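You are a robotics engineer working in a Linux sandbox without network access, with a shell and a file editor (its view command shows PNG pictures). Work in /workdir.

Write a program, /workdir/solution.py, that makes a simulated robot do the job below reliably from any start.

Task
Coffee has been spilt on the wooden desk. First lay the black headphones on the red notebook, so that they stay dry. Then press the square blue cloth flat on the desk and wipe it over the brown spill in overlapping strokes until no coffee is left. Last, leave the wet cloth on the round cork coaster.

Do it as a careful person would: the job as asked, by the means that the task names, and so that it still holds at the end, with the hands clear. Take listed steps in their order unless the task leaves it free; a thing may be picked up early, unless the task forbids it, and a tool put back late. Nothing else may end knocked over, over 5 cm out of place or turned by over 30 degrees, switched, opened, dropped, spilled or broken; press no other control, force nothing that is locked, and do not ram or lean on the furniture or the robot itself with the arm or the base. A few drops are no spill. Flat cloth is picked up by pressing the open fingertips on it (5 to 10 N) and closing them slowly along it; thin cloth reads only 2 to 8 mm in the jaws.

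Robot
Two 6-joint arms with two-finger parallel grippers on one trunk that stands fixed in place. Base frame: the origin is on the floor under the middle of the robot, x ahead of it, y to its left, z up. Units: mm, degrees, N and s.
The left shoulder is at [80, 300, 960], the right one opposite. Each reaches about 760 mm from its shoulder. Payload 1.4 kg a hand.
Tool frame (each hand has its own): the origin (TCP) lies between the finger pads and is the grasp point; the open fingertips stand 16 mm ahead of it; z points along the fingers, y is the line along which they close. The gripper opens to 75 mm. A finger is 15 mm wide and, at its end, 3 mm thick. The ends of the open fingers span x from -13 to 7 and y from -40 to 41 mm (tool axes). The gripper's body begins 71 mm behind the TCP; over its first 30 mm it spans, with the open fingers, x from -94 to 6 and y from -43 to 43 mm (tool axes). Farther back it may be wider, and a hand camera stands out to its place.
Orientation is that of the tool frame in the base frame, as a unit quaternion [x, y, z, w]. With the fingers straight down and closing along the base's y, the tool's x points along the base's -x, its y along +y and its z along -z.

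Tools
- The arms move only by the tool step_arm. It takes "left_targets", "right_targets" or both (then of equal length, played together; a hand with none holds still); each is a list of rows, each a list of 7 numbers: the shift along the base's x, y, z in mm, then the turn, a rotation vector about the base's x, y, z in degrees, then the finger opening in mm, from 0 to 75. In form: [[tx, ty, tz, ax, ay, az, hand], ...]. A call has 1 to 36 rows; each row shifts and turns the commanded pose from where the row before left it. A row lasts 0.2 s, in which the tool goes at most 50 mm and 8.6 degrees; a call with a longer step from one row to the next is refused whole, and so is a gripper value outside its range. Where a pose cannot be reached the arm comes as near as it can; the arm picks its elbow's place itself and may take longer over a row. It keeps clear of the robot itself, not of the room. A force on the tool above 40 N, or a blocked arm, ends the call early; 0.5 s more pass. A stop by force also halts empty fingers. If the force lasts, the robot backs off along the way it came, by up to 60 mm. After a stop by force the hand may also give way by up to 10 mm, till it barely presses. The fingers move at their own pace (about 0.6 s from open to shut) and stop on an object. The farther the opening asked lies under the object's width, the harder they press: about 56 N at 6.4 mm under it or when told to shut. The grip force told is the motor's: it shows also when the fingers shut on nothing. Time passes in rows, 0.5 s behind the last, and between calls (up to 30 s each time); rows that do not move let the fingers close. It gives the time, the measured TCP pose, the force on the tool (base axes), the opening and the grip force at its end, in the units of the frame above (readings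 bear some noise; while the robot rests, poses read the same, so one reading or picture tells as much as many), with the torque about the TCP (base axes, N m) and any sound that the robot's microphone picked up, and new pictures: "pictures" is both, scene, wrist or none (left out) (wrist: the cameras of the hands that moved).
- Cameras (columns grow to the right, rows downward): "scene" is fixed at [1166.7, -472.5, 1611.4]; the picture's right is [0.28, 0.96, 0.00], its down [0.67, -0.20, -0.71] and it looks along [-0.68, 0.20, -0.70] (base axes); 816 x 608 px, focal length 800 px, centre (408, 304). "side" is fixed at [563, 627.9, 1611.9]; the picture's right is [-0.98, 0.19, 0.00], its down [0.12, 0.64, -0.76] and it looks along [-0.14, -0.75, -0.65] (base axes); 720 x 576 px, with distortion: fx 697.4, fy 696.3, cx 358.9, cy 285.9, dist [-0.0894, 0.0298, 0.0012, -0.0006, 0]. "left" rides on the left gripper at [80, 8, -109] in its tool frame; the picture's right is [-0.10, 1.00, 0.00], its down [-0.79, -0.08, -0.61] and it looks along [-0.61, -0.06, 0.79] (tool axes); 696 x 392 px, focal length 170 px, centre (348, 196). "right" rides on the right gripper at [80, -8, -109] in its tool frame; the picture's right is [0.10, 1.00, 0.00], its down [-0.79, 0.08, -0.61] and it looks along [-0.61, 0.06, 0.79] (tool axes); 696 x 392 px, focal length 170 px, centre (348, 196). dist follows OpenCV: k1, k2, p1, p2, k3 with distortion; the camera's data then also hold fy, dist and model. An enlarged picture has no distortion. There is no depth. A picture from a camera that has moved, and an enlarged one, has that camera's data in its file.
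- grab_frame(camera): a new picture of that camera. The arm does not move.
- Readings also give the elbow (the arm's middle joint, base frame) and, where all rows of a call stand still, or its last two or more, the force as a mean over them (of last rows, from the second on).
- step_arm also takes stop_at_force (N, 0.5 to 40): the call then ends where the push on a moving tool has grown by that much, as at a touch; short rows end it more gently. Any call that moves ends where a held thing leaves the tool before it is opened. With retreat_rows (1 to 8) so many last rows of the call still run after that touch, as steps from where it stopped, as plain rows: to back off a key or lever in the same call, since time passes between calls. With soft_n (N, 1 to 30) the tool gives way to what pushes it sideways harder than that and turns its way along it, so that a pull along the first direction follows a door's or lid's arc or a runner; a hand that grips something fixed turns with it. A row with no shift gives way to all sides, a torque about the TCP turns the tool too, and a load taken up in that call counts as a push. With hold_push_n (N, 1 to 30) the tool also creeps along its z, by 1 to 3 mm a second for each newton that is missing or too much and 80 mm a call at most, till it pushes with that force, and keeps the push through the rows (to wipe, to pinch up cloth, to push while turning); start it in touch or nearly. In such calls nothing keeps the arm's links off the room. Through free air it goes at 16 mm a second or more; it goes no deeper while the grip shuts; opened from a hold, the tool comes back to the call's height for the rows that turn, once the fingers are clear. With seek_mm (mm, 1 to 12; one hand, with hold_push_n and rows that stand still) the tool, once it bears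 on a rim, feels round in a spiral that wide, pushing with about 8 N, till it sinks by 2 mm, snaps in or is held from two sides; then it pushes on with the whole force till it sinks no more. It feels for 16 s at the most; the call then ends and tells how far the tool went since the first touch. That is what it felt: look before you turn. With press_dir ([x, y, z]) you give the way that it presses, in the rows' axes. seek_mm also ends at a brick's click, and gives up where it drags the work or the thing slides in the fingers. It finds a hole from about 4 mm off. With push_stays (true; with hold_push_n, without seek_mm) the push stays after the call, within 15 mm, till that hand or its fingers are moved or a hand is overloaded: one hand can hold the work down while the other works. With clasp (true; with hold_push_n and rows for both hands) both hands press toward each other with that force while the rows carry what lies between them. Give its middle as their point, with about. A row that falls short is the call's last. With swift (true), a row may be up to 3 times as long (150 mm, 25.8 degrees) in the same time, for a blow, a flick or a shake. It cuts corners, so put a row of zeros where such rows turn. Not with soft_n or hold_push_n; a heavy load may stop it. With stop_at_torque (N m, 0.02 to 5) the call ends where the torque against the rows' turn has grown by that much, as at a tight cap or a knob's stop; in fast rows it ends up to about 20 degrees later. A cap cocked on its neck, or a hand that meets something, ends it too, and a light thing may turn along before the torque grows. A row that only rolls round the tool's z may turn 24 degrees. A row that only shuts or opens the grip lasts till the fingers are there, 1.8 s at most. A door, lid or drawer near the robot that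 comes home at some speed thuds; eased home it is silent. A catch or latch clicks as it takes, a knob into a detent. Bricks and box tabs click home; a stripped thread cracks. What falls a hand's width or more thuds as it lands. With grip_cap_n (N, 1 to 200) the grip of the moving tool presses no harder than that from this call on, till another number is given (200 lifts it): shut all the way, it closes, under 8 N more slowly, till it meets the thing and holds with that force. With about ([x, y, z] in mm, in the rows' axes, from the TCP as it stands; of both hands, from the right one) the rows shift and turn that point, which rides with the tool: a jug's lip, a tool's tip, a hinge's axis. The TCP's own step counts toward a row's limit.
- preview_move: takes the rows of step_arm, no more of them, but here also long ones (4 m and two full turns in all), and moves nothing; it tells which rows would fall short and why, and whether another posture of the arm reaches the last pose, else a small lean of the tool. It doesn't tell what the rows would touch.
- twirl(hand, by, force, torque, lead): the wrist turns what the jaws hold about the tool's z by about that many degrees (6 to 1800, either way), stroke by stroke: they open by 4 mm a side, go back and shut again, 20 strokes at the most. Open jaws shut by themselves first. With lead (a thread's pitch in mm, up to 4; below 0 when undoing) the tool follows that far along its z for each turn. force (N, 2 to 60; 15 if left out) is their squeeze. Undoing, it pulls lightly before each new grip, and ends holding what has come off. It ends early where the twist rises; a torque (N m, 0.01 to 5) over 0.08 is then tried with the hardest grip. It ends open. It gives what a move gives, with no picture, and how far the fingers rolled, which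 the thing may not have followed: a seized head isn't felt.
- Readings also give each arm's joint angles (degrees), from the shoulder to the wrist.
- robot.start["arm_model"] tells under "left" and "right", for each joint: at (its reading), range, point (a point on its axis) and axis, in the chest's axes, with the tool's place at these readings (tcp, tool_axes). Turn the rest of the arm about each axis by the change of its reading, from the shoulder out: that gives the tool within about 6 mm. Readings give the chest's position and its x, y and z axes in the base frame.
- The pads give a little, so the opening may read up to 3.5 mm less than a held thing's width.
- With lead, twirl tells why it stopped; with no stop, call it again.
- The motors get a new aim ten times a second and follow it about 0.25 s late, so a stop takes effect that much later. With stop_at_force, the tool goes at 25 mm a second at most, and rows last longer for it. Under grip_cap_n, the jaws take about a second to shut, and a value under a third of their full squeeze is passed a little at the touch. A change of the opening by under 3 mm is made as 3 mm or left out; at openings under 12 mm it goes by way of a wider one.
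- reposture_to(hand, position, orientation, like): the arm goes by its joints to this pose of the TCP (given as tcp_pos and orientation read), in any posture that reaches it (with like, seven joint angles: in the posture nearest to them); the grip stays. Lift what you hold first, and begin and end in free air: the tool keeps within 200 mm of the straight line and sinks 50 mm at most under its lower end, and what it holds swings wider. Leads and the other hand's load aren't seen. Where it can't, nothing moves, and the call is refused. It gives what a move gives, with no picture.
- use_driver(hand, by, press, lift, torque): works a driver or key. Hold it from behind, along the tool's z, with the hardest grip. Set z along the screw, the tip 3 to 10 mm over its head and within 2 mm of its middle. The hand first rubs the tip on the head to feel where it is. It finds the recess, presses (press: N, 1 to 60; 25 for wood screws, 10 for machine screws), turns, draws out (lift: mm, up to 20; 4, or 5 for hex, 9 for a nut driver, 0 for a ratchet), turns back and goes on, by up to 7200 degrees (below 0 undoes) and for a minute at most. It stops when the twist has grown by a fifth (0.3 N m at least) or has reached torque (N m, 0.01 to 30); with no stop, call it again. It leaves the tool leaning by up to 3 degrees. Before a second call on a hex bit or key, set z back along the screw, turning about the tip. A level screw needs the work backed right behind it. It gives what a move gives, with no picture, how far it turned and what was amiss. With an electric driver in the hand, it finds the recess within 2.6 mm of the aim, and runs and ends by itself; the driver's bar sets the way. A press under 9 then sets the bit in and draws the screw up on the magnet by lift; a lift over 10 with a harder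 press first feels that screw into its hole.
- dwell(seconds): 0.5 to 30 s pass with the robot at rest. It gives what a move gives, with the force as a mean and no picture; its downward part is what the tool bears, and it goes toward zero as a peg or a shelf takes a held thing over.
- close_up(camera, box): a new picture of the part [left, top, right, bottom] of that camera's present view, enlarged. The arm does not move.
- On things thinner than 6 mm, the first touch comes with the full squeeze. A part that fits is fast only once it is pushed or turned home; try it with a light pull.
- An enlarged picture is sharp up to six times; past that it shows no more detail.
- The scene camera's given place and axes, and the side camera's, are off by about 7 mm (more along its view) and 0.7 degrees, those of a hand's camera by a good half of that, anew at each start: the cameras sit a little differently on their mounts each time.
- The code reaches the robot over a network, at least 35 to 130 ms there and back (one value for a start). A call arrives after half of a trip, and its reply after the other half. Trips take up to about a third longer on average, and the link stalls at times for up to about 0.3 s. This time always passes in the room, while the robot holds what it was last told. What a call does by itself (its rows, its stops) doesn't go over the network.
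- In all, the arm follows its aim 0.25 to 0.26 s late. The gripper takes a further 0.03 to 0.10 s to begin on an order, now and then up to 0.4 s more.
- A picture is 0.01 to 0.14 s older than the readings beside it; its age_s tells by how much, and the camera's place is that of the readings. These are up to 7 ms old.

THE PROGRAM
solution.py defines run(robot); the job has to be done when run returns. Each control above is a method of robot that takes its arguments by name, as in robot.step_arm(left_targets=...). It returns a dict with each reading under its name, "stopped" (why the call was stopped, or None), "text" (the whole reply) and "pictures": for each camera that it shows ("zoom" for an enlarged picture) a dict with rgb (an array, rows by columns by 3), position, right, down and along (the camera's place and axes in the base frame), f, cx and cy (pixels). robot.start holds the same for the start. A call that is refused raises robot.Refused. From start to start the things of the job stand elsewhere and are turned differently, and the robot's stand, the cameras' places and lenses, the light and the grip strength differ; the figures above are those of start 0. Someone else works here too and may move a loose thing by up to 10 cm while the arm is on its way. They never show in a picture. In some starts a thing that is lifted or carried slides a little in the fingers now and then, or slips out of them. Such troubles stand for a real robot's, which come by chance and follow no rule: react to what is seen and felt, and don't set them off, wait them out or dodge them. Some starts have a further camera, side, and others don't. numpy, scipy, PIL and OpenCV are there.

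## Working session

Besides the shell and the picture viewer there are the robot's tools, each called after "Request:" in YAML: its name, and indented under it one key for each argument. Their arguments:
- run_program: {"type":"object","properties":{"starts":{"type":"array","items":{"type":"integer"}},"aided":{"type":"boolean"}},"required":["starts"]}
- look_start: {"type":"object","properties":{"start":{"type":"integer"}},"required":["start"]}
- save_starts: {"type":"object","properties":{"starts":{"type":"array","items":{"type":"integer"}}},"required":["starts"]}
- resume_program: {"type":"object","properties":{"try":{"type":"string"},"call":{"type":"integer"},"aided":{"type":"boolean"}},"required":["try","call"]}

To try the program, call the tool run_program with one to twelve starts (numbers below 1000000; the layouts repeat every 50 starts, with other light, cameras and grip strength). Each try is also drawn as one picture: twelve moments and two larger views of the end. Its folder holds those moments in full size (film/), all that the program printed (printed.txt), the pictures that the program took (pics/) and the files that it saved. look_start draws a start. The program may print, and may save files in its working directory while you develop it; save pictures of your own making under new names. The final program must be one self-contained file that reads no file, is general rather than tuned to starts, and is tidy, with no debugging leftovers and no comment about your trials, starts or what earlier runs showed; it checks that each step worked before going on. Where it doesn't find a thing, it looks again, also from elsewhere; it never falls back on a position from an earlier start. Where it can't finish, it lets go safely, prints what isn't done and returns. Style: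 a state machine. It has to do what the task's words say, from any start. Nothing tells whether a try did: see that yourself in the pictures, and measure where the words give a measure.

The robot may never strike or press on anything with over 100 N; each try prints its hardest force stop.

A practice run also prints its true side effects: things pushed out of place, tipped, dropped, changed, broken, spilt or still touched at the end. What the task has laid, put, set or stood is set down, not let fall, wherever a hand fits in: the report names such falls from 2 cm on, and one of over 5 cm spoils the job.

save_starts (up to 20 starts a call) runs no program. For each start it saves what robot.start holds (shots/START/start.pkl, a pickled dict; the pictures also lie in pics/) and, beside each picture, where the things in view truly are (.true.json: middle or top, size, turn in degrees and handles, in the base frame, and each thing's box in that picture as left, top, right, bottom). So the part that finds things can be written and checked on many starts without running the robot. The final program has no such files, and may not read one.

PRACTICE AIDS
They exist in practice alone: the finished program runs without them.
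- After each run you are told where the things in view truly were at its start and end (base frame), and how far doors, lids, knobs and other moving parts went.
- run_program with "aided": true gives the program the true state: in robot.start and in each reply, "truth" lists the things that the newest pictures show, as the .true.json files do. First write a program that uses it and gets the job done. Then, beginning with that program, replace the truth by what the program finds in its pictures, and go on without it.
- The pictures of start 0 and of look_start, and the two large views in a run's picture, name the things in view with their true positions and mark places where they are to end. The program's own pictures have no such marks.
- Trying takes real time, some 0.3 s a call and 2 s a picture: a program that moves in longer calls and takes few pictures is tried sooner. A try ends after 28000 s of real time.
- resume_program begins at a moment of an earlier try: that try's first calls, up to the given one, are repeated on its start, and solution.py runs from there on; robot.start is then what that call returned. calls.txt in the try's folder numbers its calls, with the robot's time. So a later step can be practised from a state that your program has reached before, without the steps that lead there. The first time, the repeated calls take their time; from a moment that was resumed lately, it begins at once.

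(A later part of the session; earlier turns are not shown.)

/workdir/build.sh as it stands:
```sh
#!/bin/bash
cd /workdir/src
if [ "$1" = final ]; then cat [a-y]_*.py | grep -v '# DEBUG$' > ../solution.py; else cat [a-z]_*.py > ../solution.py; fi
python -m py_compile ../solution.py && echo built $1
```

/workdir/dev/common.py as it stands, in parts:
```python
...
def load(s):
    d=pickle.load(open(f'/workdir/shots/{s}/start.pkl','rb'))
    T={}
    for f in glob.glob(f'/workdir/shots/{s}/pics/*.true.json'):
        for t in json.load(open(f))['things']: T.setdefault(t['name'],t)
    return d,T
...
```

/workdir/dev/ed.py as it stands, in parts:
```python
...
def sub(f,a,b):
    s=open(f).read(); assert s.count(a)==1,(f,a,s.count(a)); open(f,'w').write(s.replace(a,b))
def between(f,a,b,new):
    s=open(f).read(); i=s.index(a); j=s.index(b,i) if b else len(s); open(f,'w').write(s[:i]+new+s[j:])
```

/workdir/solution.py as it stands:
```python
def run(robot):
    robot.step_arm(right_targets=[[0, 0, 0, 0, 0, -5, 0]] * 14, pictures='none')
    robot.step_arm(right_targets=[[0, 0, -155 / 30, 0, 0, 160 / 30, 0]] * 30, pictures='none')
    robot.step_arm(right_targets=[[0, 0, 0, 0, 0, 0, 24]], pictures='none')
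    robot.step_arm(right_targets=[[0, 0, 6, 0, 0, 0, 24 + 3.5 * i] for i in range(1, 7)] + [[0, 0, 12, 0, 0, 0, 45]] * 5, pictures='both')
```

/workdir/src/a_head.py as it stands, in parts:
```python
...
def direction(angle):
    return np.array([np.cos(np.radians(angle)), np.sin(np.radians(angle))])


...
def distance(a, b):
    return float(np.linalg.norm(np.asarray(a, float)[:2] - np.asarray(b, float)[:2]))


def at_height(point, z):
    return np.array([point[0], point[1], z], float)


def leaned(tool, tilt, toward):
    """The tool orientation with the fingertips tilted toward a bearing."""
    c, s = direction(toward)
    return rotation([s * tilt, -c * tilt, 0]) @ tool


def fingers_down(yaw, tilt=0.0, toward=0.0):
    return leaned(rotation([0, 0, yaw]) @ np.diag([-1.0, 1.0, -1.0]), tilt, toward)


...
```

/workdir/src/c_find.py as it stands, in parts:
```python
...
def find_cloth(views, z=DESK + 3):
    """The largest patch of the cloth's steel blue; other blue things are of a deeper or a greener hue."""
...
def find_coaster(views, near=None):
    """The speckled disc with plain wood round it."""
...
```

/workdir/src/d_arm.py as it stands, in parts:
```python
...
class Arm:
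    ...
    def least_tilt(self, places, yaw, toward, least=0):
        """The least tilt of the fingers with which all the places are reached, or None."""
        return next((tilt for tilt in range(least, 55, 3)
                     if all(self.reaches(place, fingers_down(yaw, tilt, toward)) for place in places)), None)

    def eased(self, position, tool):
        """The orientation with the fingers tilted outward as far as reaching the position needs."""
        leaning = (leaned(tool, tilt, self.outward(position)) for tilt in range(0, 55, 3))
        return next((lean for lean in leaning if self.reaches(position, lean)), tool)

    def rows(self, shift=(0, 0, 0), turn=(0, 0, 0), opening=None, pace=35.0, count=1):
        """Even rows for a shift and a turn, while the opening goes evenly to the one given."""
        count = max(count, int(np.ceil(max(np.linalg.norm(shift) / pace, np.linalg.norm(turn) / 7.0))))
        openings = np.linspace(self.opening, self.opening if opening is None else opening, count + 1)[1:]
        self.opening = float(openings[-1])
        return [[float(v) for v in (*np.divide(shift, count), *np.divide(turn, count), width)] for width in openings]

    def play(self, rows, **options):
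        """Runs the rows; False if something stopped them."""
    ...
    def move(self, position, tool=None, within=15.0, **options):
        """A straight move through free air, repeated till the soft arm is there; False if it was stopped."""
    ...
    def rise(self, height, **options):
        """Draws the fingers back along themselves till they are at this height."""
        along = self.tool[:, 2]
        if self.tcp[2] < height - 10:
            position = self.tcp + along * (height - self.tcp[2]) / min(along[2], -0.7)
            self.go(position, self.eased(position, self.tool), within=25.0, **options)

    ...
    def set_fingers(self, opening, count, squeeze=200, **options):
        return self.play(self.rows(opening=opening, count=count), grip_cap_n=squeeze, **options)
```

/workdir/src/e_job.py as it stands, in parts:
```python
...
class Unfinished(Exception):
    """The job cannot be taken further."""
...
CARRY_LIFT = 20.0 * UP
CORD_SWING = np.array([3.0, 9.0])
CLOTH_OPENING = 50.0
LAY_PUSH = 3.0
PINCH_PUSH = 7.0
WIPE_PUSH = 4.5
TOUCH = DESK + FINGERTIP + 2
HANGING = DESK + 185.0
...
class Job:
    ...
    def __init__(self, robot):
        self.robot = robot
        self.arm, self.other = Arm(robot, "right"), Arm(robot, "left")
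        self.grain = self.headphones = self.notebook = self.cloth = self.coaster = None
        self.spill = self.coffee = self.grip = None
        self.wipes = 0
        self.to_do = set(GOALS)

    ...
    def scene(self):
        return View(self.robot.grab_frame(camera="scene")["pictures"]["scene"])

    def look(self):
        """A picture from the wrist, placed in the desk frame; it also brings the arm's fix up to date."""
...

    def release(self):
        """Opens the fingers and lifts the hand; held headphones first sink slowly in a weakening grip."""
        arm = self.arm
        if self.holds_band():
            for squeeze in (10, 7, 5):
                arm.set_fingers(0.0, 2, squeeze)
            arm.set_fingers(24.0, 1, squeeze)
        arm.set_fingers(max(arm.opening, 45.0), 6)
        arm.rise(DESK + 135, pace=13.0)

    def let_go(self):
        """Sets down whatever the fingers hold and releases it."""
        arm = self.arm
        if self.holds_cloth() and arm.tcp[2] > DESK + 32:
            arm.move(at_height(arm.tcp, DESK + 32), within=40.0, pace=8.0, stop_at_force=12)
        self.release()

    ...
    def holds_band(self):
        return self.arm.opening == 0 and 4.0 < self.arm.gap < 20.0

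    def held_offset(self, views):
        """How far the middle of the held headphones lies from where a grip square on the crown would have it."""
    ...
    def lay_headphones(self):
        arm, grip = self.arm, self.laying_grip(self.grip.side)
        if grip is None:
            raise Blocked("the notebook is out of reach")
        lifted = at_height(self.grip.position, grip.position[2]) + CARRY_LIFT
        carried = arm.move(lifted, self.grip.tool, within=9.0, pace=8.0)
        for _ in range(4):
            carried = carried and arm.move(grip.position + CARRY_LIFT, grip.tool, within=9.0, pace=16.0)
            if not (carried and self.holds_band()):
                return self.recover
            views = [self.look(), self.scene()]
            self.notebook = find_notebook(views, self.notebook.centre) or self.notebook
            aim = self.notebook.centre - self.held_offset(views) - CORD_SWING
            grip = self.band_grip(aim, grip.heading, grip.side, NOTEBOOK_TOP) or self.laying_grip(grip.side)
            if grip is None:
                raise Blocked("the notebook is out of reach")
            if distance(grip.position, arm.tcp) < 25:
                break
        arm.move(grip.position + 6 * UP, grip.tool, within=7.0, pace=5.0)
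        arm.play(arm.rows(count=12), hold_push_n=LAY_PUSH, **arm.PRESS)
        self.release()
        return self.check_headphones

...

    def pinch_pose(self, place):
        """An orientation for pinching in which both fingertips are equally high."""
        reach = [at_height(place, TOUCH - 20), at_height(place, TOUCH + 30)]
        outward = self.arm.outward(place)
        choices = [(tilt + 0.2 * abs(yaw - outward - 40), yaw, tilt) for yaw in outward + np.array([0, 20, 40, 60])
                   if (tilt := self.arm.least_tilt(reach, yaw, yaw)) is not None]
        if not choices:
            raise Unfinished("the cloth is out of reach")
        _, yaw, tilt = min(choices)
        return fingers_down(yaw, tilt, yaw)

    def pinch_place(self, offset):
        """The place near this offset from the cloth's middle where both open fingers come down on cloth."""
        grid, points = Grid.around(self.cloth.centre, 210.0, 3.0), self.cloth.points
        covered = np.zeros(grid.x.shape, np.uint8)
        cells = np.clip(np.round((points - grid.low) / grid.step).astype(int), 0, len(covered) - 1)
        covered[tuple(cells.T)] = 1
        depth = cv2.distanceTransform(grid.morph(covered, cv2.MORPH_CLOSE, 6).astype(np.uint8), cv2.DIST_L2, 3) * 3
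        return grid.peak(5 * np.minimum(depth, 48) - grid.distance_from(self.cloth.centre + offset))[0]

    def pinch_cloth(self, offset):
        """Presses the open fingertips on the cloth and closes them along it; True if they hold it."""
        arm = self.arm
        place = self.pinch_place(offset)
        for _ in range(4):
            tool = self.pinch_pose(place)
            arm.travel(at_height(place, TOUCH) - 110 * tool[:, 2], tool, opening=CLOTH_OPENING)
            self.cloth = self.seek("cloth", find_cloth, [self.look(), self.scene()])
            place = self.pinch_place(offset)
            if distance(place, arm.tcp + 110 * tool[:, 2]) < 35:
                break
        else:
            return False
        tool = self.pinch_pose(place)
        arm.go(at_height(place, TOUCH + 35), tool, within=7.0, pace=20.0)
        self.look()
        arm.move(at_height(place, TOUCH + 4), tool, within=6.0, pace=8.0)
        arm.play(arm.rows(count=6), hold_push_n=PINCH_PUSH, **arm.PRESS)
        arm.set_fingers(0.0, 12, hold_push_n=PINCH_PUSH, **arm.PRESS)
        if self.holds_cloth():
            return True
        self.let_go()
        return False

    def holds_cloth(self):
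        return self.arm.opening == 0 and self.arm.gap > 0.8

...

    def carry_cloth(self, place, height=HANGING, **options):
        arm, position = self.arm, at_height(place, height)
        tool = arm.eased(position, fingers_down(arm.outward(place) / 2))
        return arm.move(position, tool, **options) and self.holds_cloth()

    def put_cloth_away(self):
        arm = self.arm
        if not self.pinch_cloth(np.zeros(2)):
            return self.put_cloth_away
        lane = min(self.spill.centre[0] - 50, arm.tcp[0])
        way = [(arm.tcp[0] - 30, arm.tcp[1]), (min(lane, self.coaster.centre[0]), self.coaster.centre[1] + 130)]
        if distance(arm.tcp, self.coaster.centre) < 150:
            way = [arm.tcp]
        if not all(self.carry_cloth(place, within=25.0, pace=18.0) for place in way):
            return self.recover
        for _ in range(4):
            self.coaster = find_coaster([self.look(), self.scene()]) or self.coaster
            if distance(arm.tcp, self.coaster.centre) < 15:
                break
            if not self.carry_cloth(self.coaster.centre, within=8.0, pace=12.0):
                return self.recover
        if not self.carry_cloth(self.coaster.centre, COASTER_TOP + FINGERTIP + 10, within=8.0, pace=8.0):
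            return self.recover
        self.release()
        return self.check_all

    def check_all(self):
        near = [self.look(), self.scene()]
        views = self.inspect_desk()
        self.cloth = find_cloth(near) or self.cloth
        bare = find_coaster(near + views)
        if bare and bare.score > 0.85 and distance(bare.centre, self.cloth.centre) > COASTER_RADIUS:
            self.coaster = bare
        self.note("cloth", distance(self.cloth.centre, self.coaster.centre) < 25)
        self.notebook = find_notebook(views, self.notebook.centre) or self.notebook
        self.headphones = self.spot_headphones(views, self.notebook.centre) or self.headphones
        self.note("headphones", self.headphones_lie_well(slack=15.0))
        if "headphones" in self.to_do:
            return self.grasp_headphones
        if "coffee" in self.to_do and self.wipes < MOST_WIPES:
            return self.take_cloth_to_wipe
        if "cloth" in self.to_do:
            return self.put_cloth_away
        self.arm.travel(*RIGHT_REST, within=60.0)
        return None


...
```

```bash
cd /workdir; cat src/a_head.py src/b_reg.py src/c_find.py src/z_debug.py; cat dev/ed.py
```

```text
"""Lay the headphones on the notebook, wipe up the coffee, leave the cloth on the coaster.

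All places are in the desk frame: the base frame as the fixed scene camera sees it. Each picture of the
wrist camera is matched to the wood grain in the scene camera's picture, which tells where the hand truly is.
Units are mm, degrees and N.
"""
import copy
from dataclasses import dataclass

import cv2
import numpy as np
from scipy.optimize import least_squares

DESK = 820.0
UP = np.array([0.0, 0.0, 1.0])
FINGERTIP = 16.0

NOTEBOOK_SIZE = (210.0, 155.0)
NOTEBOOK_TOP = DESK + 13.0
COASTER_RADIUS = 50.0
COASTER_TOP = DESK + 6.0

# The headphones, measured from their middle, with x pointing from the band to the cups.
BAND_CENTRE = np.array([-24.0, 0.0])
BAND_RADIUS = 74.0
BAND_HEIGHT = 34.0
CROWN = BAND_CENTRE - [BAND_RADIUS, 0.0]
CUP_HEIGHT = 60.0
CUPS = ((np.array([42.0, 42.0]), (36.0, 15.0)), (np.array([57.0, -10.0]), (36.0, 15.0)))


# ---------------------------------------------------------------- geometry

def rotation(vector):
    return cv2.Rodrigues(np.radians(np.asarray(vector, float)))[0]


def rotation_vector(matrix):
    return np.degrees(cv2.Rodrigues(matrix)[0].ravel())


def from_quaternion(quaternion):
    x, y, z, w = np.asarray(quaternion, float) / np.linalg.norm(quaternion)
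    cross = np.array([[0, -z, y], [z, 0, -x], [-y, x, 0]])
    return np.eye(3) + 2 * w * cross + 2 * cross @ cross


def direction(angle):
    return np.array([np.cos(np.radians(angle)), np.sin(np.radians(angle))])


def bearing(vector):
    return float(np.degrees(np.arctan2(vector[1], vector[0])))


def turned(points, angle):
    c, s = direction(angle)
    return np.asarray(points, float) @ np.array([[c, s], [-s, c]])


def wrapped(angle):
    return (angle + 180.0) % 360.0 - 180.0


def distance(a, b):
    return float(np.linalg.norm(np.asarray(a, float)[:2] - np.asarray(b, float)[:2]))


def at_height(point, z):
    return np.array([point[0], point[1], z], float)


def leaned(tool, tilt, toward):
    """The tool orientation with the fingertips tilted toward a bearing."""
    c, s = direction(toward)
    return rotation([s * tilt, -c * tilt, 0]) @ tool


def fingers_down(yaw, tilt=0.0, toward=0.0):
    return leaned(rotation([0, 0, yaw]) @ np.diag([-1.0, 1.0, -1.0]), tilt, toward)


def yaw_of(tool):
    return bearing(-tool[:, 0])


class Grid:
    """A raster on the desk: rows run along x, columns along y."""

    def __init__(self, low, high, step):
        self.low, self.step = np.array(low[:2], float), step
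        self.x, self.y = np.meshgrid(np.arange(low[0], high[0], step), np.arange(low[1], high[1], step),
                                     indexing="ij")

    @classmethod
    def around(cls, centre, half, step):
        centre = np.asarray(centre[:2], float)
        return cls(centre - half, centre + half + step / 2, step)

    def points(self, z):
        return np.stack([self.x, self.y, np.full_like(self.x, z)], -1)

    def places(self, mask):
        return np.stack([self.x[mask], self.y[mask]], -1)

    def peak(self, values):
        index = np.unravel_index(np.argmax(values), values.shape)
        return self.low + self.step * np.array(index), float(values[index])

    def distance_from(self, point):
        return np.hypot(self.x - point[0], self.y - point[1])

    def blur(self, values, size):
        return cv2.GaussianBlur(np.asarray(values, np.float32), (0, 0), size / self.step)

    def mean_over(self, values, mask, size):
        return self.blur(values * mask, size) / (self.blur(mask, size) + 1e-4)

    def morph(self, mask, operation, radius):
        size = 2 * int(round(radius / self.step)) + 1
        disc = cv2.getStructuringElement(cv2.MORPH_ELLIPSE, (size, size))
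        return cv2.morphologyEx(mask.astype(np.uint8), operation, disc) > 0

    def blobs(self, mask, least_area):
        count, labels, stats, _ = cv2.connectedComponentsWithStats(mask.astype(np.uint8))
        areas = stats[:, cv2.CC_STAT_AREA] * self.step ** 2
        return [labels == i for i in sorted(range(1, count), key=lambda i: -areas[i]) if areas[i] >= least_area]


WORK_AREA = ((170.0, -790.0), (870.0, 370.0))


# ---------------------------------------------------------------- pictures

@dataclass
class Tones:
    """A picture laid on a level plane, as log ratios to the colour of the wood."""
    light: np.ndarray
    red: np.ndarray
    yellow: np.ndarray
    seen: np.ndarray

    @property
    def wood(self):
        return self.seen & (self.light > -0.75) & (np.abs(self.red - self.yellow) < 0.17) & \
            (np.abs(self.red + self.yellow + 0.05) < 0.4)

    @property
    def notebook(self):
        return self.seen & (self.red - self.yellow > 0.3) & (self.red > 0.0) & (self.yellow < -0.1)

    @property
    def cloth(self):
        return self.seen & (self.red < -0.38) & (self.red + self.yellow < -0.85) & (self.light > -1.5)

    @property
    def coffee(self):
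        return self.seen & (self.light < -0.5) & (self.red > 0.12) & (self.yellow > -0.05)

    @property
    def black(self):
        """From 0 to 1: how dark and colourless a place is."""
        return self.seen * np.clip((-self.red - self.yellow - 0.08) / 0.35, 0, 1) * \
            np.clip((-self.light - 0.25) / 0.4, 0, 1) * (self.red < 0.03) * ~self.cloth


class View:
    """One picture with its camera."""

    def __init__(self, picture, like=None):
        self.rgb = np.ascontiguousarray(picture["rgb"])
        self.origin = np.array(picture["position"], float)
        self.axes = np.array([picture["right"], picture["down"], picture["along"]], float)
        self.focal = float(picture["f"])
        self.centre = np.array([picture["cx"], picture["cy"]], float)
        self.clear = np.full(self.rgb.shape[:2], 255, np.uint8)
        self.wood_colour = like.wood_colour if like else self._wood_colour()

    def _rays(self, stride):
        v, u = np.mgrid[:self.rgb.shape[0]:stride, :self.rgb.shape[1]:stride]
        return np.stack([u - self.centre[0], v - self.centre[1], np.full(u.shape, self.focal)], -1) @ self.axes

    def _wood_colour(self):
        rays = self._rays(4)
        hits = self.origin + rays * ((DESK - self.origin[2]) / np.minimum(rays[..., 2:], -1e-3))
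        colour = np.log(self.rgb[::4, ::4] + 4.0)
        red, yellow = colour[..., 0] - colour[..., 1], colour[..., 1] - colour[..., 2]
        warm = (red > 0.05) & (yellow > 0.17) & (yellow > 0.55 * red) & (colour[..., 1] > 3.7)
        on_desk = warm & np.all((hits[..., :2] > WORK_AREA[0]) & (hits[..., :2] < WORK_AREA[1]), -1)
        for mask in (on_desk, warm):
            if mask.sum() > 50:
                return np.median(colour[mask], 0)
        return np.median(colour.reshape(-1, 3), 0)

    def hide_gripper(self, tcp, tool, opening):
        rays = self._rays(1) @ tool
        self.clear[-rays[..., 0] > 1.45 * rays[..., 2]] = 0
        for side in (-1, 1):
            inner = opening / 2
            finger = np.array([[9, inner - 7, 24], [9, inner + 10, 24], [12, inner + 31, -66], [12, inner - 6, -72],
                               [-45, inner - 7, -60]]) * [1, side, 1]
            outline = cv2.convexHull(self.project(tcp + finger @ tool.T).astype(np.int32))
            cv2.fillConvexPoly(self.clear, outline, 0)
        return self

    def corrected(self, fix, pivot):
        """The same picture with its camera turned about the pivot by fix[:3] and shifted by fix[3:]."""
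        view, turn = copy.copy(self), rotation(fix[:3])
        view.origin = pivot + turn @ (self.origin - pivot) + fix[3:]
        view.axes = self.axes @ turn.T
        return view

    def project(self, points):
        local = (np.asarray(points, float) - self.origin) @ self.axes.T
        pixels = self.centre + self.focal * local[..., :2] / np.maximum(local[..., 2:], 1e-3)
        return np.clip(pixels, -1e4, 1e4).astype(np.float32)

    def tones(self, grid, z=DESK):
        pixels = self.project(grid.points(z)) - 0.5
        colour = cv2.remap(self.rgb, pixels, None, cv2.INTER_LINEAR)
        seen = cv2.remap(self.clear, pixels, None, cv2.INTER_LINEAR) == 255
        ratio = (np.log(colour + 4.0) - self.wood_colour).astype(np.float32)
        return Tones(ratio.mean(2), ratio[..., 0] - ratio[..., 1], ratio[..., 1] - ratio[..., 2], seen)

    def footprint(self, grid):
        """About how many mm of the desk one pixel covers, at each place."""
        offset = grid.points(DESK) - self.origin
        depth = np.maximum(offset @ self.axes[2], 1.0)
        return depth / self.focal * np.sqrt(depth / (self.origin[2] - DESK))


class Grain:
    """The wood grain as the scene camera sees it: the landmark that locates the hand's camera."""
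    STEP = 1.5
    PATCH = 16
    SPREAD = np.array([3.0, 3.0, 3.0, 12.0, 12.0, 8.0])

    def __init__(self, view):
        self.view = view

    @staticmethod
    def _pattern(view, grid):
        tones = view.tones(grid)
        usable = grid.blur(tones.wood, 1.5) > 0.7
        usable = grid.morph(usable & (view.footprint(grid) < 5.0), cv2.MORPH_ERODE, 3.0)
        detail = grid.mean_over(tones.light, usable, 1.2) - grid.mean_over(tones.light, usable, 4.5)
        contrast = np.sqrt(grid.mean_over(detail ** 2, usable, 7.5) + 0.008 ** 2)
        return (detail / contrast * usable).astype(np.float32), usable

    def _matches(self, view, grid, known, search):
        """Places in the view, where they lie in the landmark, and how sharp each match is along x and y."""
        (reference, known), (pattern, usable), half = known, self._pattern(view, grid), self.PATCH
        cells = range(search + half, len(pattern) - search - half, 12)
        found = []
        for i in cells:
            for j in cells:
                if not known[i, j] or usable[i - half:i + half, j - half:j + half].mean() < 0.75:
                    continue
                wide = half + search
                fit = cv2.matchTemplate(reference[i - wide:i + wide, j - wide:j + wide],
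                                        pattern[i - half:i + half, j - half:j + half], cv2.TM_CCOEFF_NORMED)
                _, best, _, (v, u) = cv2.minMaxLoc(fit)
                if best > 0.35 and 0 < u < 2 * search and 0 < v < 2 * search:
                    before, after = np.array([fit[u - 1, v], fit[u, v - 1]]), np.array([fit[u + 1, v], fit[u, v + 1]])
                    sharpness = 2 * best - before - after + 1e-6
                    shift = np.array([u, v]) - search + (after - before) / (2 * sharpness)
                    place = np.array([grid.x[i, j], grid.y[i, j]])
                    found.append([place, place + shift * grid.step, np.sqrt(np.clip(sharpness / 0.1, 0.02, 1))])
        return np.array(found).reshape(-1, 3, 2).transpose(1, 0, 2)

    def locate(self, view, pivot, fix):
        """The turn about the pivot and the shift that put the view on the landmark, or None."""
        grid = Grid.around(view.origin + 60 * view.axes[2], 270.0, self.STEP)
        known, chance = self._pattern(self.view, grid), np.random.default_rng(0)
        for search, tolerance in ((28, 4.0), (8, 2.0)):
            guess = view.corrected(fix, pivot)
            seen, true, weight = self._matches(guess, grid, known, search)
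            if len(seen) < 12:
                return None
            rays = (np.c_[seen, np.full(len(seen), DESK)] - guess.origin) @ rotation(fix[:3])

            def misses(trial):
                origin, aimed = view.corrected(trial, pivot).origin, rays @ rotation(trial[:3]).T
                return (origin + aimed * (DESK - origin[2]) / aimed[:, 2:])[:, :2] - true

            miss = misses(fix)
            slope = np.stack([misses(fix + step) - miss for step in np.eye(6)], -1)
            prior, steps = np.diag(4 / self.SPREAD ** 2), []
            for _ in range(300):
                some = chance.choice(len(seen), 4, replace=False)
                part = slope[some].reshape(-1, 6)
                steps.append(-np.linalg.solve(part.T @ part + prior, part.T @ miss[some].ravel() + prior @ fix))
            step = max(steps, key=lambda s: (np.linalg.norm(miss + slope @ s, axis=1) < tolerance).sum())
            fix = least_squares(lambda trial: np.r_[(misses(trial) * weight).ravel(), trial / (2 * self.SPREAD)],
                                fix + step, loss="cauchy").x
        agree = np.linalg.norm(misses(fix), axis=1) < 2.5
        self.support = (int(agree.sum()), len(agree))  # DEBUG
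        if agree.sum() < 15 or agree.mean() < 0.45 or np.any(np.abs(fix) > 4 * self.SPREAD):
            return None
        return fix


# ---------------------------------------------------------------- finding things

@dataclass
class Found:
    centre: np.ndarray
    heading: float = 0.0
    score: float = 0.0
    points: np.ndarray = None


def balanced(plus, minus):
    plus, minus = np.asarray(plus, np.float32), np.asarray(minus, np.float32)
    return plus / plus.sum() - minus / minus.sum()


def best_fit(grid, maps, shape, headings, half):
    """Slide and turn a shape over maps of evidence; shape(x, y) gives one array of weights for each map."""
    patch = Grid.around((0, 0), grid.step * np.ceil(half / grid.step), grid.step)
    fits = []
    for heading in headings:
        local = turned(np.stack([patch.x, patch.y], -1), -heading)
        scores = sum(cv2.filter2D(np.asarray(evidence, np.float32), -1, weights, borderType=cv2.BORDER_CONSTANT)
                     for evidence, weights in zip(maps, shape(local[..., 0], local[..., 1])))
        centre, score = grid.peak(scores)
        fits.append(Found(centre, float(wrapped(heading)), score))
    return max(fits, key=lambda fit: fit.score)


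def search(evidence, shape, half, period, near=None, within=150.0):
    """A coarse fit over the desk or round a place, then a fine one; evidence(grid) gives the maps."""
    grid = Grid(*WORK_AREA, 4.0) if near is None else Grid.around(near, within + half, 4.0)
    rough = best_fit(grid, evidence(grid), shape, np.arange(0, period, 10.0), half)
    grid = Grid.around(rough.centre, half + 20, 1.5)
    return best_fit(grid, evidence(grid), shape, rough.heading + np.arange(-12, 13, 2.0), half)


def averaged(values, weights):
    return sum(v * w for v, w in zip(values, weights)) / np.maximum(sum(weights), 1e-6)


def find_headphones(views, floor=DESK, near=None):
    """Fits the arc of the band's upper edge and the two cups; the heading points from band to cups."""
    def evidence(grid):
        layers = [[view.tones(grid, floor + height) for view in views] for height in (BAND_HEIGHT, CUP_HEIGHT)]
        return [averaged([t.black - 0.3 for t in layer], [1.0 * t.seen for t in layer]) for layer in layers]

    def shape(x, y):
        off = np.abs(np.hypot(x - BAND_CENTRE[0], y - BAND_CENTRE[1]) - BAND_RADIUS)
        arc, beyond = x < -8, (x > 14) & (x < 45) & (y < -50)
        band = balanced(arc & (off < 4), arc & (off > 9) & (off < 20) | beyond & (off < 6))
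        cups = sum((((x - c[0]) / a) ** 2 + ((y - c[1]) / b) ** 2 < 1) for c, (a, b) in CUPS)
        return 0.7 * band, 0.3 * balanced(cups, (np.hypot(x + 45, y) < 25) | (np.hypot(x - 50, y + 85) < 20))

    found = search(evidence, shape, 125.0, 360, near)
    return found if found.score > 0.42 else None


def find_notebook(views, near=None):
    """Fits the cover's rectangle; what is neither red nor wood may hide it and counts for nothing."""
    def evidence(grid):
        layer = [view.tones(grid, NOTEBOOK_TOP) for view in views]
        return [averaged([1.0 * t.notebook - t.wood for t in layer], [1.0 * (t.notebook | t.wood) for t in layer])]

    def shape(x, y):
        outside = np.maximum(np.abs(x) - NOTEBOOK_SIZE[0] / 2, np.abs(y) - NOTEBOOK_SIZE[1] / 2)
        cover = np.clip(0.5 - outside / 2, 0, 1) * (1 + 2 * (outside > -20))
        return [balanced(cover, np.clip(0.5 + outside / 2, 0, 1) * (outside < 25)) * 0.5]

    found = search(evidence, shape, 165.0, 180, near)
    length, width = NOTEBOOK_SIZE
    corners = np.array([[1, 1], [1, -1], [-1, -1], [-1, 1]]) * [length / 2, width / 2]
    found.points = found.centre + turned(corners, found.heading)
    return found if found.score > 0.3 else None


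def find_cloth(views, z=DESK + 3):
    """The largest patch of the cloth's steel blue; other blue things are of a deeper or a greener hue."""
    grid = Grid(*WORK_AREA, 3.0)
    layer = [view.tones(grid, z) for view in views]
    votes = sum(1.0 * t.cloth - t.wood for t in layer)
    hue = averaged([t.yellow - t.red for t in layer], [1.0 * t.cloth for t in layer])
    blue = grid.morph(grid.morph(votes > 0, cv2.MORPH_CLOSE, 6), cv2.MORPH_OPEN, 12)
    for blob in grid.blobs(blue, 3000):
        points = grid.places(blob)
        if -0.18 < np.median(hue[blob & (votes > 0)]) < 0.15 and points.mean(0)[0] < WORK_AREA[1][0] - 200:
            return Found(points.mean(0), score=len(points) * grid.step ** 2, points=points)
    return None


def find_spill(views):
    """The largest brown patch that has wood round it."""
    grid = Grid(*WORK_AREA, 2.0)
    layer = [view.tones(grid) for view in views]
    wood = np.any([t.wood for t in layer], 0)
    brown = sum(1.0 * t.coffee - 0.5 * t.wood for t in layer) > 0
    brown = grid.morph(grid.morph(grid.blur(brown, 2) > 0.5, cv2.MORPH_CLOSE, 6), cv2.MORPH_OPEN, 4)
    for blob in grid.blobs(brown, 600):
        rim = grid.morph(blob, cv2.MORPH_DILATE, 16) & ~grid.morph(blob, cv2.MORPH_DILATE, 6)
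        if wood[rim].mean() > 0.6 and grid.morph(blob, cv2.MORPH_ERODE, 10).any():
            points = grid.places(blob)
            return Found(points.mean(0), score=len(points) * grid.step ** 2, points=points)
    return None


def speckle(view, grid):
    """How grainy each wood-coloured place is in all directions, against the rest; wood varies only across."""
    tones = view.tones(grid, COASTER_TOP)
    usable = grid.morph(grid.blur(tones.wood, 2.5) > 0.55, cv2.MORPH_ERODE, 5) & tones.seen
    usable &= view.footprint(grid) < 3.0
    if usable.sum() * grid.step ** 2 < 5000:
        return np.zeros_like(tones.light), np.zeros_like(tones.light)
    gx, gy = np.gradient(grid.blur(tones.light, 0.9) - grid.blur(tones.light, 3.0))
    xx, xy, yy = (grid.mean_over(v, usable, 3.0) for v in (gx * gx, gx * gy, gy * gy))
    least = 0.5 * np.log(np.maximum((xx + yy) / 2 - np.hypot((xx - yy) / 2, xy), 1e-8))
    return np.clip(least - np.median(least[usable]), -0.5, 1.5), usable / view.footprint(grid) ** 2


def find_coaster(views, near=None):
    """The speckled disc with plain wood round it."""
    grid = Grid(*WORK_AREA, 1.0) if near is None else Grid.around(near, 220.0, 1.0)
    values, weights = zip(*(speckle(view, grid) for view in views))
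    coarse = Grid(grid.low, grid.low + grid.x.shape, 2.0)
    grainy, known = averaged(values, weights)[::2, ::2], (sum(weights) > 0)[::2, ::2]
    radius = Grid.around((0, 0), 76.0, 2.0).distance_from((0, 0))

    def mean(area):
        area = area.astype(np.float32)
        total, count = (cv2.filter2D(v.astype(np.float32), -1, area, borderType=cv2.BORDER_CONSTANT)
                        for v in (grainy * known, known))
        return total / np.maximum(count, 0.6 * area.sum())

    inside = mean(radius < COASTER_RADIUS)
    centre, score = coarse.peak(inside - np.maximum(mean((radius > COASTER_RADIUS + 4) & (radius < 76)), 0))
    return Found(centre, score=score) if score > 0.7 else None


def find_traces(views, spill):
    """Coffee left where the spill was wiped: places both yellower and darker than the wood about them.

    The score is the share of the spill's place that was seen.
    """
    grid = Grid.around(spill.centre, 170.0, 1.5)
    stains, weights = [], []
    for view in views:
        tones = view.tones(grid)
        desk = tones.wood | (tones.seen & (tones.yellow > 0) & (tones.red > -0.05))
        desk = grid.morph(grid.morph(desk, cv2.MORPH_CLOSE, 3), cv2.MORPH_ERODE, 6) & (view.footprint(grid) < 3.0)
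        yellow, light = (grid.blur(v, 1.5) - grid.mean_over(v, desk & tones.wood, 18)
                         for v in (tones.yellow, tones.light))
        stains.append(np.clip(np.minimum(yellow / 0.08, -light / 0.18), 0, 3))
        weights.append(1.0 * desk)
    offset = np.abs(np.stack([grid.x, grid.y], -1) - spill.centre)
    extent = np.abs(spill.points - spill.centre).max(0)
    wiped = np.linalg.norm(offset / (extent + [30, 60]), axis=-1) < 1
    patches = grid.blobs(wiped & (averaged(stains, weights) > 1), 25)
    seen = (sum(weights) > 0)[np.linalg.norm(offset / extent, axis=-1) < 1].mean()
    return Found(spill.centre, score=seen, points=grid.places(np.any(patches, 0)) if patches else None)


# ---- development logging
import json as _json, time as _time, traceback as _tb
_LOG = []
def _log(*a):
    _LOG.append(' '.join(str(x) for x in a))
def _f(v): return np.round(np.asarray(v, float), 1).tolist()
class _Robot:
    def __init__(s, r):
        s._r = r; s.start = r.start; s.Refused = r.Refused; s.n = 0; s.job = None; s.seen = {}; s.other = {}; s.meta = {}
    def __getattr__(s, name):
        def call(**k):
            s.n += 1
            rep = getattr(s._r, name)(**k)
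            if name == 'step_arm':
                h = 'right' if 'right_targets' in k else 'left'; rows = np.array(k[h + '_targets'])
                a = s.job.arm; R = rotation(a.fix[:3]) @ from_quaternion(rep[h + '_orientation'])
                opt = {x: y for x, y in k.items() if x in ('hold_push_n', 'stop_at_force')}
                _log(f"  {s.n:3d} t={rep['time']} n={len(rows)} d={np.round(rows[:, :3].sum(0)).astype(int).tolist()} o={rows[-1, 6]:.0f} -> {np.round(np.array(rep[h + '_tcp_pos']) + a.fix[3:]).astype(int).tolist()} yaw={bearing(-R[:, 0]):.0f} lean={_f(np.degrees(R[:2, 2]))} F={np.round(rep[h + '_ft_force']).astype(int).tolist()} gap={rep[h + '_finger_gap']}", list(opt.values()) or '', ('STOP ' + str(rep['stopped'])) if rep['stopped'] else '')
                extra = [l for l in rep['text'].split('\n') if l and not l.startswith(('stops so far', 'left_', 'right_', 'chest', 'time', 'right joints allow', 'left joints allow'))]
                if extra: _log('      TEXT', ' | '.join(extra)[:400])
            else:
                s.meta[s.n] = dict(gap=s.job.arm.gap, tcp=_f(s.job.arm.read_tcp))
                _log(f"  {s.n:3d} {name} {list(k.values())}")
            t = rep.get('truth')
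            if isinstance(t, dict): t = t.get('things', t)
            for x in t or []:
                if x['name'] in ('headphones', 'notebook', 'cleaning cloth', 'coaster'):
                    d = f"{x['centre']} yaw={x.get('yaw')} tilt={x.get('tilt')} z={x.get('foot_top_z', x.get('top_z'))} open={x.get('lies_open')}".replace(' yaw=None tilt=None', '').replace(' open=None', '')
                    if s.seen.get(x['name']) != d: _log('      TRUE', x['name'], d)
                    s.seen[x['name']] = d
                elif 'centre' in x:
                    known = s.other.setdefault(x['name'], [])
                    if not any(np.linalg.norm(np.subtract(x['centre'], c)) < 4 for c in known):
                        if known and s.n > 12: _log('      OTHER', x['name'], x['centre'], 'nearest', min(known, key=lambda c: np.linalg.norm(np.subtract(x['centre'], c))))
                        known.append(x['centre'])
            return rep
        return call
def _wrap(owner, name, show):
    old = getattr(owner, name) if isinstance(owner, type) else owner[name]
    def new(*a, **k):
        r = old(*a, **k); t = show(r, *a, **k)
        if t: _log('     ', t)
        return r
    new.__name__ = name
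    if isinstance(owner, type): setattr(owner, name, new)
    else: owner[name] = new
for _n in ('find_headphones', 'find_notebook', 'find_cloth', 'find_spill', 'find_coaster'):
    _wrap(globals(), _n, lambda r, *a, _n=_n, **k: f"{_n}: " + (f"{_f(r.centre)} h={r.heading:.0f} s={r.score:.2f}" if r else 'None'))
def _showfix(r, g, *a):
    _R.meta[_R.n]['fix'] = None if r is None else _f(r)
    return f"fix {None if r is None else _f(r)} {getattr(g, 'support', None)}"
_wrap(Grain, 'locate', _showfix)
_wrap(globals(), 'find_traces', lambda r, *a: f'traces seen={r.score:.2f} ' + ('None' if r.points is None else f"{len(r.points)} cells {_f(r.points.min(0))}..{_f(r.points.max(0))}"))
_wrap(Job, 'held_offset', lambda r, *a: f'held_offset {_f(r)}')
_STATES = []
def _state(name):
    old = getattr(Job, name)
    def new(self):
        _log('STATE', name); _STATES.append(name); return old(self)
    new.__name__ = name; setattr(Job, name, new)
for _n in ('survey', 'recover', 'grasp_headphones', 'lay_headphones', 'check_headphones', 'take_cloth_to_wipe', 'wipe', 'check_desk', 'put_cloth_away', 'check_all'):
    _state(_n)
def run(robot):
    global _R
    _R = r = _Robot(robot); r.job = job = Job(r)
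    try:
        job.run()
        if job.spill is not None:
            v = job.grain.view; uv = v.project(np.array([[x, y, 820.] for x in (job.spill.centre[0] - 130, job.spill.centre[0] + 330) for y in (min(job.coaster.centre[1] - 90, job.notebook.centre[1] - 140), job.spill.centre[1] + 200)]))
            b = np.r_[np.maximum(uv.min(0), 0), np.minimum(uv.max(0), v.rgb.shape[1::-1])]
            robot.close_up(camera='scene', box=[int(x) for x in b])
    except Exception:
        _log(_tb.format_exc()); print(_tb.format_exc()[-600:])
    open('log.txt', 'w').write('\n'.join(_LOG) + '\n'); _json.dump(r.meta, open('meta.json', 'w'))
    print(' '.join(s[:9] for s in _STATES))
import os; os.chdir('/workdir/src')
def sub(f,a,b):
    s=open(f).read(); assert s.count(a)==1,(f,a,s.count(a)); open(f,'w').write(s.replace(a,b))
def between(f,a,b,new):
    s=open(f).read(); i=s.index(a); j=s.index(b,i) if b else len(s); open(f,'w').write(s[:i]+new+s[j:])
```

```bash
cd /workdir; ls shots | tr '\n' ' '; python - <<'E'
import json,glob,os,numpy as np
for s in range(30):
    fs=glob.glob(f'shots/{s}/**/*.true.json',recursive=True)
    th={}
    for f in fs:
        t=json.load(open(f)); t=t.get('things',t) if isinstance(t,dict) else t
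        for x in t:
            if 'centre' in x: th.setdefault(x['name'],x)
    if s==0:
        for k,v in th.items(): print(k,{a:b for a,b in v.items() if a not in('box','name')})
    if 'coaster' not in th: print(s,'no coaster',list(th)); continue
    c=np.array(th['coaster']['centre'])
    near=sorted([(round(float(np.linalg.norm(np.array(v['centre'])[:2]-c[:2]))),k,np.round(np.array(v['centre'])-c).astype(int).tolist()) for k,v in th.items() if k!='coaster'])[:3]
    print(s,c.round().tolist(),near)
E
```

```text
0 1 10 11 12 13 14 15 16 17 18 19 2 20 21 22 23 24 25 26 27 28 29 3 4 5 6 7 8 9 headphones {'centre': [721.0, -445.0, 862.0], 'size': [160.0, 204.0, 83.0], 'yaw': -90.0, 'tilt': 3, 'foot_top_z': [814.0, 910.0]}
notebook {'centre': [651.0, -230.0, 826.0], 'size': [155.0, 210.0, 13.0], 'yaw': 101.0, 'tilt': 0, 'foot_top_z': [820.0, 833.0]}
cleaning cloth {'centre': [423.0, 98.0, 821.0], 'corners': [[525.0, 1.0, 821.0], [512.0, 208.0, 822.0], [313.0, 198.0, 821.0], [326.0, -9.0, 821.0]], 'top_z': 822.0, 'own_corners': [[313.0, 198.0, 821.0], [326.0, -9.0, 821.0], [525.0, 1.0, 821.0], [512.0, 208.0, 822.0]], 'lies_open': 1.0}
coaster {'centre': [505.0, -412.0, 823.0], 'size': [100.0, 100.0, 6.0], 'yaw': -52.0, 'tilt': 0, 'foot_top_z': [820.0, 826.0]}
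usb stick {'centre': [586.0, 215.0, 824.0], 'size': [17.0, 53.0, 8.0], 'yaw': -78.0, 'tilt': 0, 'foot_top_z': [820.0, 828.0]}
memory card {'centre': [585.0, 100.0, 825.0], 'size': [24.0, 32.0, 2.0], 'yaw': -96.0, 'tilt': 0, 'foot_top_z': [824.0, 826.0]}
card tray {'centre': [585.0, 60.0, 825.0], 'size': [130.0, 70.0, 10.0], 'yaw': -90.0, 'tilt': 0, 'foot_top_z': [820.0, 830.0]}
pen {'centre': [655.0, 150.0, 825.0], 'size': [142.0, 12.0, 10.0], 'yaw': -83.0, 'tilt': 0, 'foot_top_z': [820.0, 830.0]}
spare windscreen {'centre': [705.0, 260.0, 868.0], 'size': [64.0, 61.0, 95.0], 'yaw': -90.0, 'tilt': 0, 'foot_top_z': [820.0, 915.0]}
0 [505.0, -412.0, 823.0] [(219, 'headphones', [216, -33, 39]), (233, 'notebook', [146, 182, 3]), (479, 'card tray', [80, 472, 2])]
1 [527.0, -488.0, 823.0] [(199, 'headphones', [194, 43, 39]), (365, 'notebook', [162, 327, 3]), (551, 'card tray', [58, 548, 2])]
2 [357.0, -327.0, 823.0] [(370, 'headphones', [364, -68, 39]), (380, 'notebook', [335, 179, 3]), (458, 'memory card', [228, 397, 2])]
3 [449.0, -310.0, 823.0] [(285, 'headphones', [272, -85, 39]), (301, 'notebook', [237, 185, 3]), (426, 'foam windscreen', [33, -425, 426])]
4 [463.0, -333.0, 823.0] [(265, 'headphones', [258, -62, 39]), (281, 'notebook', [173, 221, 3]), (421, 'memory card', [122, 403, 2])]
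5 [392.0, -570.0, 823.0] [(306, 'headphones', [279, 125, 39]), (456, 'notebook', [202, 409, 3]), (646, 'card tray', [143, 630, 2])]
6 [317.0, -623.0, 823.0] [(330, 'headphones', [304, 128, 39]), (512, 'notebook', [299, 416, 3]), (655, 'card tray', [168, 633, 2])]
7 [459.0, -466.0, 823.0] [(213, 'headphones', [212, 21, 39]), (365, 'notebook', [181, 317, 3]), (531, 'card tray', [76, 526, 2])]
8 [284.0, -519.0, 823.0] [(388, 'headphones', [387, 24, 39]), (436, 'notebook', [325, 290, 3]), (574, 'cleaning cloth', [89, 567, -2])]
9 [380.0, -502.0, 823.0] [(264, 'headphones', [241, 107, 39]), (426, 'notebook', [240, 352, 3]), (621, 'card tray', [105, 612, 2])]
10 [292.0, -469.0, 823.0] [(380, 'headphones', [379, 24, 39]), (399, 'notebook', [300, 263, 3]), (573, 'cleaning cloth', [81, 567, -2])]
11 [366.0, -458.0, 823.0] [(263, 'headphones', [255, 63, 39]), (400, 'notebook', [237, 322, 3]), (580, 'card tray', [119, 568, 2])]
12 [404.0, -499.0, 823.0] [(322, 'headphones', [317, 54, 39]), (443, 'notebook', [288, 337, 3]), (588, 'card tray', [181, 559, 2])]
13 [302.0, -407.0, 823.0] [(369, 'headphones', [369, 12, 39]), (464, 'notebook', [360, 293, 3]), (560, 'cleaning cloth', [71, 555, -2])]
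14 [299.0, -512.0, 823.0] [(390, 'headphones', [372, 117, 39]), (531, 'notebook', [346, 403, 3]), (664, 'cleaning cloth', [74, 660, -2])]
15 [285.0, -435.0, 823.0] [(386, 'headphones', [386, -10, 39]), (417, 'notebook', [338, 245, 3]), (540, 'cleaning cloth', [88, 533, -2])]
16 [430.0, -410.0, 823.0] [(241, 'headphones', [241, 15, 39]), (351, 'notebook', [172, 306, 3]), (491, 'memory card', [105, 480, 2])]
17 [425.0, -440.0, 823.0] [(246, 'headphones', [246, -5, 39]), (283, 'notebook', [188, 212, 3]), (512, 'card tray', [110, 500, 2])]
18 [356.0, -341.0, 823.0] [(369, 'headphones', [365, -54, 39]), (388, 'notebook', [308, 236, 3]), (414, 'foam windscreen', [126, -394, 426])]
19 [298.0, -474.0, 823.0] [(381, 'headphones', [373, 79, 39]), (473, 'notebook', [348, 320, 3]), (627, 'cleaning cloth', [75, 622, -2])]
20 [325.0, -442.0, 823.0] [(399, 'headphones', [396, 47, 39]), (470, 'notebook', [364, 297, 3]), (574, 'memory card', [260, 512, 2])]
21 [380.0, -588.0, 823.0] [(370, 'headphones', [341, 143, 39]), (551, 'notebook', [334, 438, 3]), (680, 'card tray', [205, 648, 2])]
22 [390.0, -629.0, 823.0] [(311, 'headphones', [281, 134, 39]), (469, 'notebook', [250, 397, 3]), (655, 'card tray', [145, 639, 2])]
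23 [340.0, -513.0, 823.0] [(305, 'headphones', [281, 118, 39]), (400, 'notebook', [213, 338, 3]), (640, 'card tray', [145, 623, 2])]
24 [373.0, -355.0, 823.0] [(267, 'notebook', [227, 140, 3]), (311, 'headphones', [298, -90, 39]), (379, 'ctrl key', [231, -300, 3])]
25 [392.0, -323.0, 823.0] [(337, 'headphones', [329, -72, 39]), (368, 'notebook', [284, 234, 3]), (422, 'foam windscreen', [90, -412, 426])]
26 [396.0, -593.0, 823.0] [(292, 'headphones', [275, 98, 39]), (369, 'notebook', [207, 305, 3]), (619, 'card tray', [139, 603, 2])]
27 [438.0, -563.0, 823.0] [(307, 'headphones', [283, 118, 39]), (477, 'notebook', [228, 419, 3]), (640, 'card tray', [147, 623, 2])]
28 [357.0, -319.0, 823.0] [(279, 'notebook', [243, 137, 3]), (338, 'headphones', [314, -126, 39]), (417, 'cleaning cloth', [16, 417, -2])]
29 [394.0, -365.0, 823.0] [(300, 'notebook', [247, 170, 3]), (337, 'headphones', [327, -80, 39]), (464, 'cleaning cloth', [29, 463, -2])]
```

```bash
cd /workdir/dev; python - <<'E'
from ed import *
f='e_job.py'
sub(f,"CORD_SWING = np.array([3.0, 9.0])\n","")
sub(f," - self.held_offset(views) - CORD_SWING"," - self.held_offset(views)")
sub(f,"        lifted = at_height(self.grip.position, self.grip.position[2]) + CARRY_LIFT\n        carried = arm.move(lifted, self.grip.tool","        carried = arm.move(self.grip.position + CARRY_LIFT, self.grip.tool")
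between(f,"    def release(self):","    def let_go(self):",'''    def release(self):
        """Opens the fingers and lifts the hand; held headphones first sink slowly in a weakening grip."""
        arm, squeezes = self.arm, (10, 7, 5) if self.holds_band() else ()
        for squeeze in squeezes:
            arm.set_fingers(0.0, 2, squeeze)
        if arm.opening < 24:
            arm.set_fingers(24.0, 1, min(squeezes, default=200))
        lift = np.clip(DESK + 75 - arm.tcp[2], 0, 35)
        arm.play(arm.rows(lift * UP, opening=max(arm.opening, 45.0), count=6), grip_cap_n=200)
        arm.rise(DESK + 135, pace=13.0)

''')
between(f,"    def pinch_pose(self, place):","    def pinch_place(self",'''    def pinch_pose(self, place):
        """An orientation for pinching in which both fingertips are equally high; after a miss, a little rolled."""
        reach = [at_height(place, TOUCH - 20), at_height(place, TOUCH + 30)]
        outward = self.arm.outward(place)
        choices = [(tilt + 0.2 * abs(yaw - outward - 40), yaw, tilt) for yaw in outward + np.array([0, 20, 40, 60])
                   if (tilt := self.arm.least_tilt(reach, yaw, yaw)) is not None]
        if not choices:
            raise Unfinished("the cloth is out of reach")
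        _, yaw, tilt = min(choices)
        roll = SAG * direction(yaw - outward)[1] + (0, 3, -3)[self.missed_pinches % 3]
        return leaned(fingers_down(yaw, tilt, yaw), roll, yaw + 90)

''')
sub(f,"        if self.holds_cloth():\n            return True\n        self.let_go()\n        return False\n","        if self.holds_cloth():\n            self.missed_pinches = 0\n            return True\n        self.missed_pinches += 1\n        self.let_go()\n        return False\n")
sub(f,"        self.wipes = 0\n","        self.wipes = self.missed_pinches = 0\n")
sub(f,"CLOTH_OPENING = 50.0\n","CLOTH_OPENING = 50.0\nSAG = 4.0\n")
between(f,"    def carry_cloth(self","    def put_cloth_away(self):",'''    def carry_cloth(self, place, height=HANGING, twist=0.0, **options):
        arm, position = self.arm, at_height(place, height)
        tool = arm.eased(position, fingers_down(arm.outward(place) + twist))
        return arm.move(position, tool, **options) and self.holds_cloth()

''')
between(f,"        if not all(self.carry_cloth(place, within=25.0","    def check_all(self):",'''        if not all(self.carry_cloth(place, within=25.0, pace=18.0) for place in way):
            return self.recover
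        for _ in range(4):
            self.coaster = find_coaster([self.look(), self.scene()]) or self.coaster
            if distance(arm.tcp, self.coaster.centre) < 15:
                break
            if not self.carry_cloth(self.coaster.centre, within=8.0, pace=12.0):
                return self.recover
        return self.coil_cloth

    def coil_cloth(self):
        """Lowers the hanging cloth while turning it, so that it winds up in a small heap on the coaster."""
        heights = np.linspace(HANGING, COASTER_TOP + FINGERTIP + 10, 5)
        for height, twist in zip(heights, np.linspace(-70, 90, 5)):
            if not self.carry_cloth(self.coaster.centre, height, twist, within=12.0, pace=6.0):
                return self.recover
        self.release()
        return self.check_all

''')
sub(f,"self.cloth = find_cloth(near) or self.cloth","self.cloth = find_cloth(near, DESK + 18) or self.cloth")
sub(f,"self.coaster.centre) < 25)\n        self.notebook","self.coaster.centre) < 36)\n        self.notebook")
sub('z_debug.py',"'put_cloth_away', ","'put_cloth_away', 'coil_cloth', ")
E
cd /workdir; ./build.sh; grep -n "def carry_cloth" -A45 src/e_job.py | head -70
```

```text
built
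385:    def carry_cloth(self, place, height=HANGING, **options):
386-        arm, position = self.arm, at_height(place, height)
387-        tool = arm.eased(position, fingers_down(arm.outward(place) / 2))
388-        return arm.move(position, tool, **options) and self.holds_cloth()
389-
390-    def put_cloth_away(self):
391-        arm = self.arm
392-        if not self.pinch_cloth(np.zeros(2)):
393-            return self.put_cloth_away
394-        lane = min(self.spill.centre[0] - 50, arm.tcp[0])
395-        way = [(arm.tcp[0] - 30, arm.tcp[1]), (min(lane, self.coaster.centre[0]), self.coaster.centre[1] + 130)]
396-        if distance(arm.tcp, self.coaster.centre) < 150:
397-            way = [arm.tcp]
398-        if not all(self.carry_cloth(place, within=25.0, pace=18.0) for place in way):
399-            return self.recover
400-        for _ in range(4):
401-            self.coaster = find_coaster([self.look(), self.scene()]) or self.coaster
402-            if distance(arm.tcp, self.coaster.centre) < 15:
403-                break
404-            if not self.carry_cloth(self.coaster.centre, within=8.0, pace=12.0):
405-                return self.recover
406-        if not self.carry_cloth(self.coaster.centre, COASTER_TOP + FINGERTIP + 10, within=8.0, pace=8.0):
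407-            return self.recover
408-        self.release()
409-        return self.check_all
410-
411-    def check_all(self):
412-        near = [self.look(), self.scene()]
413-        views = self.inspect_desk()
414-        self.cloth = find_cloth(near) or self.cloth
415-        bare = find_coaster(near + views)
416-        if bare and bare.score > 0.85 and distance(bare.centre, self.cloth.centre) > COASTER_RADIUS:
417-            self.coaster = bare
418-        self.note("cloth", distance(self.cloth.centre, self.coaster.centre) < 25)
419-        self.notebook = find_notebook(views, self.notebook.centre) or self.notebook
420-        self.headphones = self.spot_headphones(views, self.notebook.centre) or self.headphones
421-        self.note("headphones", self.headphones_lie_well(slack=15.0))
422-        if "headphones" in self.to_do:
423-            return self.grasp_headphones
424-        if "coffee" in self.to_do and self.wipes < MOST_WIPES:
425-            return self.take_cloth_to_wipe
426-        if "cloth" in self.to_do:
427-            return self.put_cloth_away
428-        self.arm.travel(*RIGHT_REST, within=60.0)
429-        return None
430-Traceback (most recent call last):
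  File "<stdin>", line 5, in <module>
  File "/workdir/dev/ed.py", line 3, in sub
    s=open(f).read(); assert s.count(a)==1,(f,a,s.count(a)); open(f,'w').write(s.replace(a,b))
                             ^^^^^^^^^^^^^
AssertionError: ('e_job.py', '        lifted = at_height(self.grip.position, self.grip.position[2]) + CARRY_LIFT\n        carried = arm.move(lifted, self.grip.tool', 0)
```

```bash
cd /workdir; grep -n "def lay_headphones" -A26 src/e_job.py | cat -A | cut -c1-140 | head -12; grep -n "CORD" src/*.py
```

```text
237:    def lay_headphones(self):$
238-        arm, grip = self.arm, self.laying_grip(self.grip.side)$
239-        if grip is None:$
240-            raise Blocked("the notebook is out of reach")$
241-        lifted = at_height(self.grip.position, grip.position[2]) + CARRY_LIFT$
242-        carried = arm.move(lifted, self.grip.tool, within=9.0, pace=8.0)$
243-        for _ in range(4):$
244-            carried = carried and arm.move(grip.position + CARRY_LIFT, grip.tool, within=9.0, pace=16.0)$
245-            if not (carried and self.holds_band()):$
246-                return self.recover$
247-            views = [self.look(), self.scene()]$
248-            self.notebook = find_notebook(views, self.notebook.centre) or self.notebook$
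```

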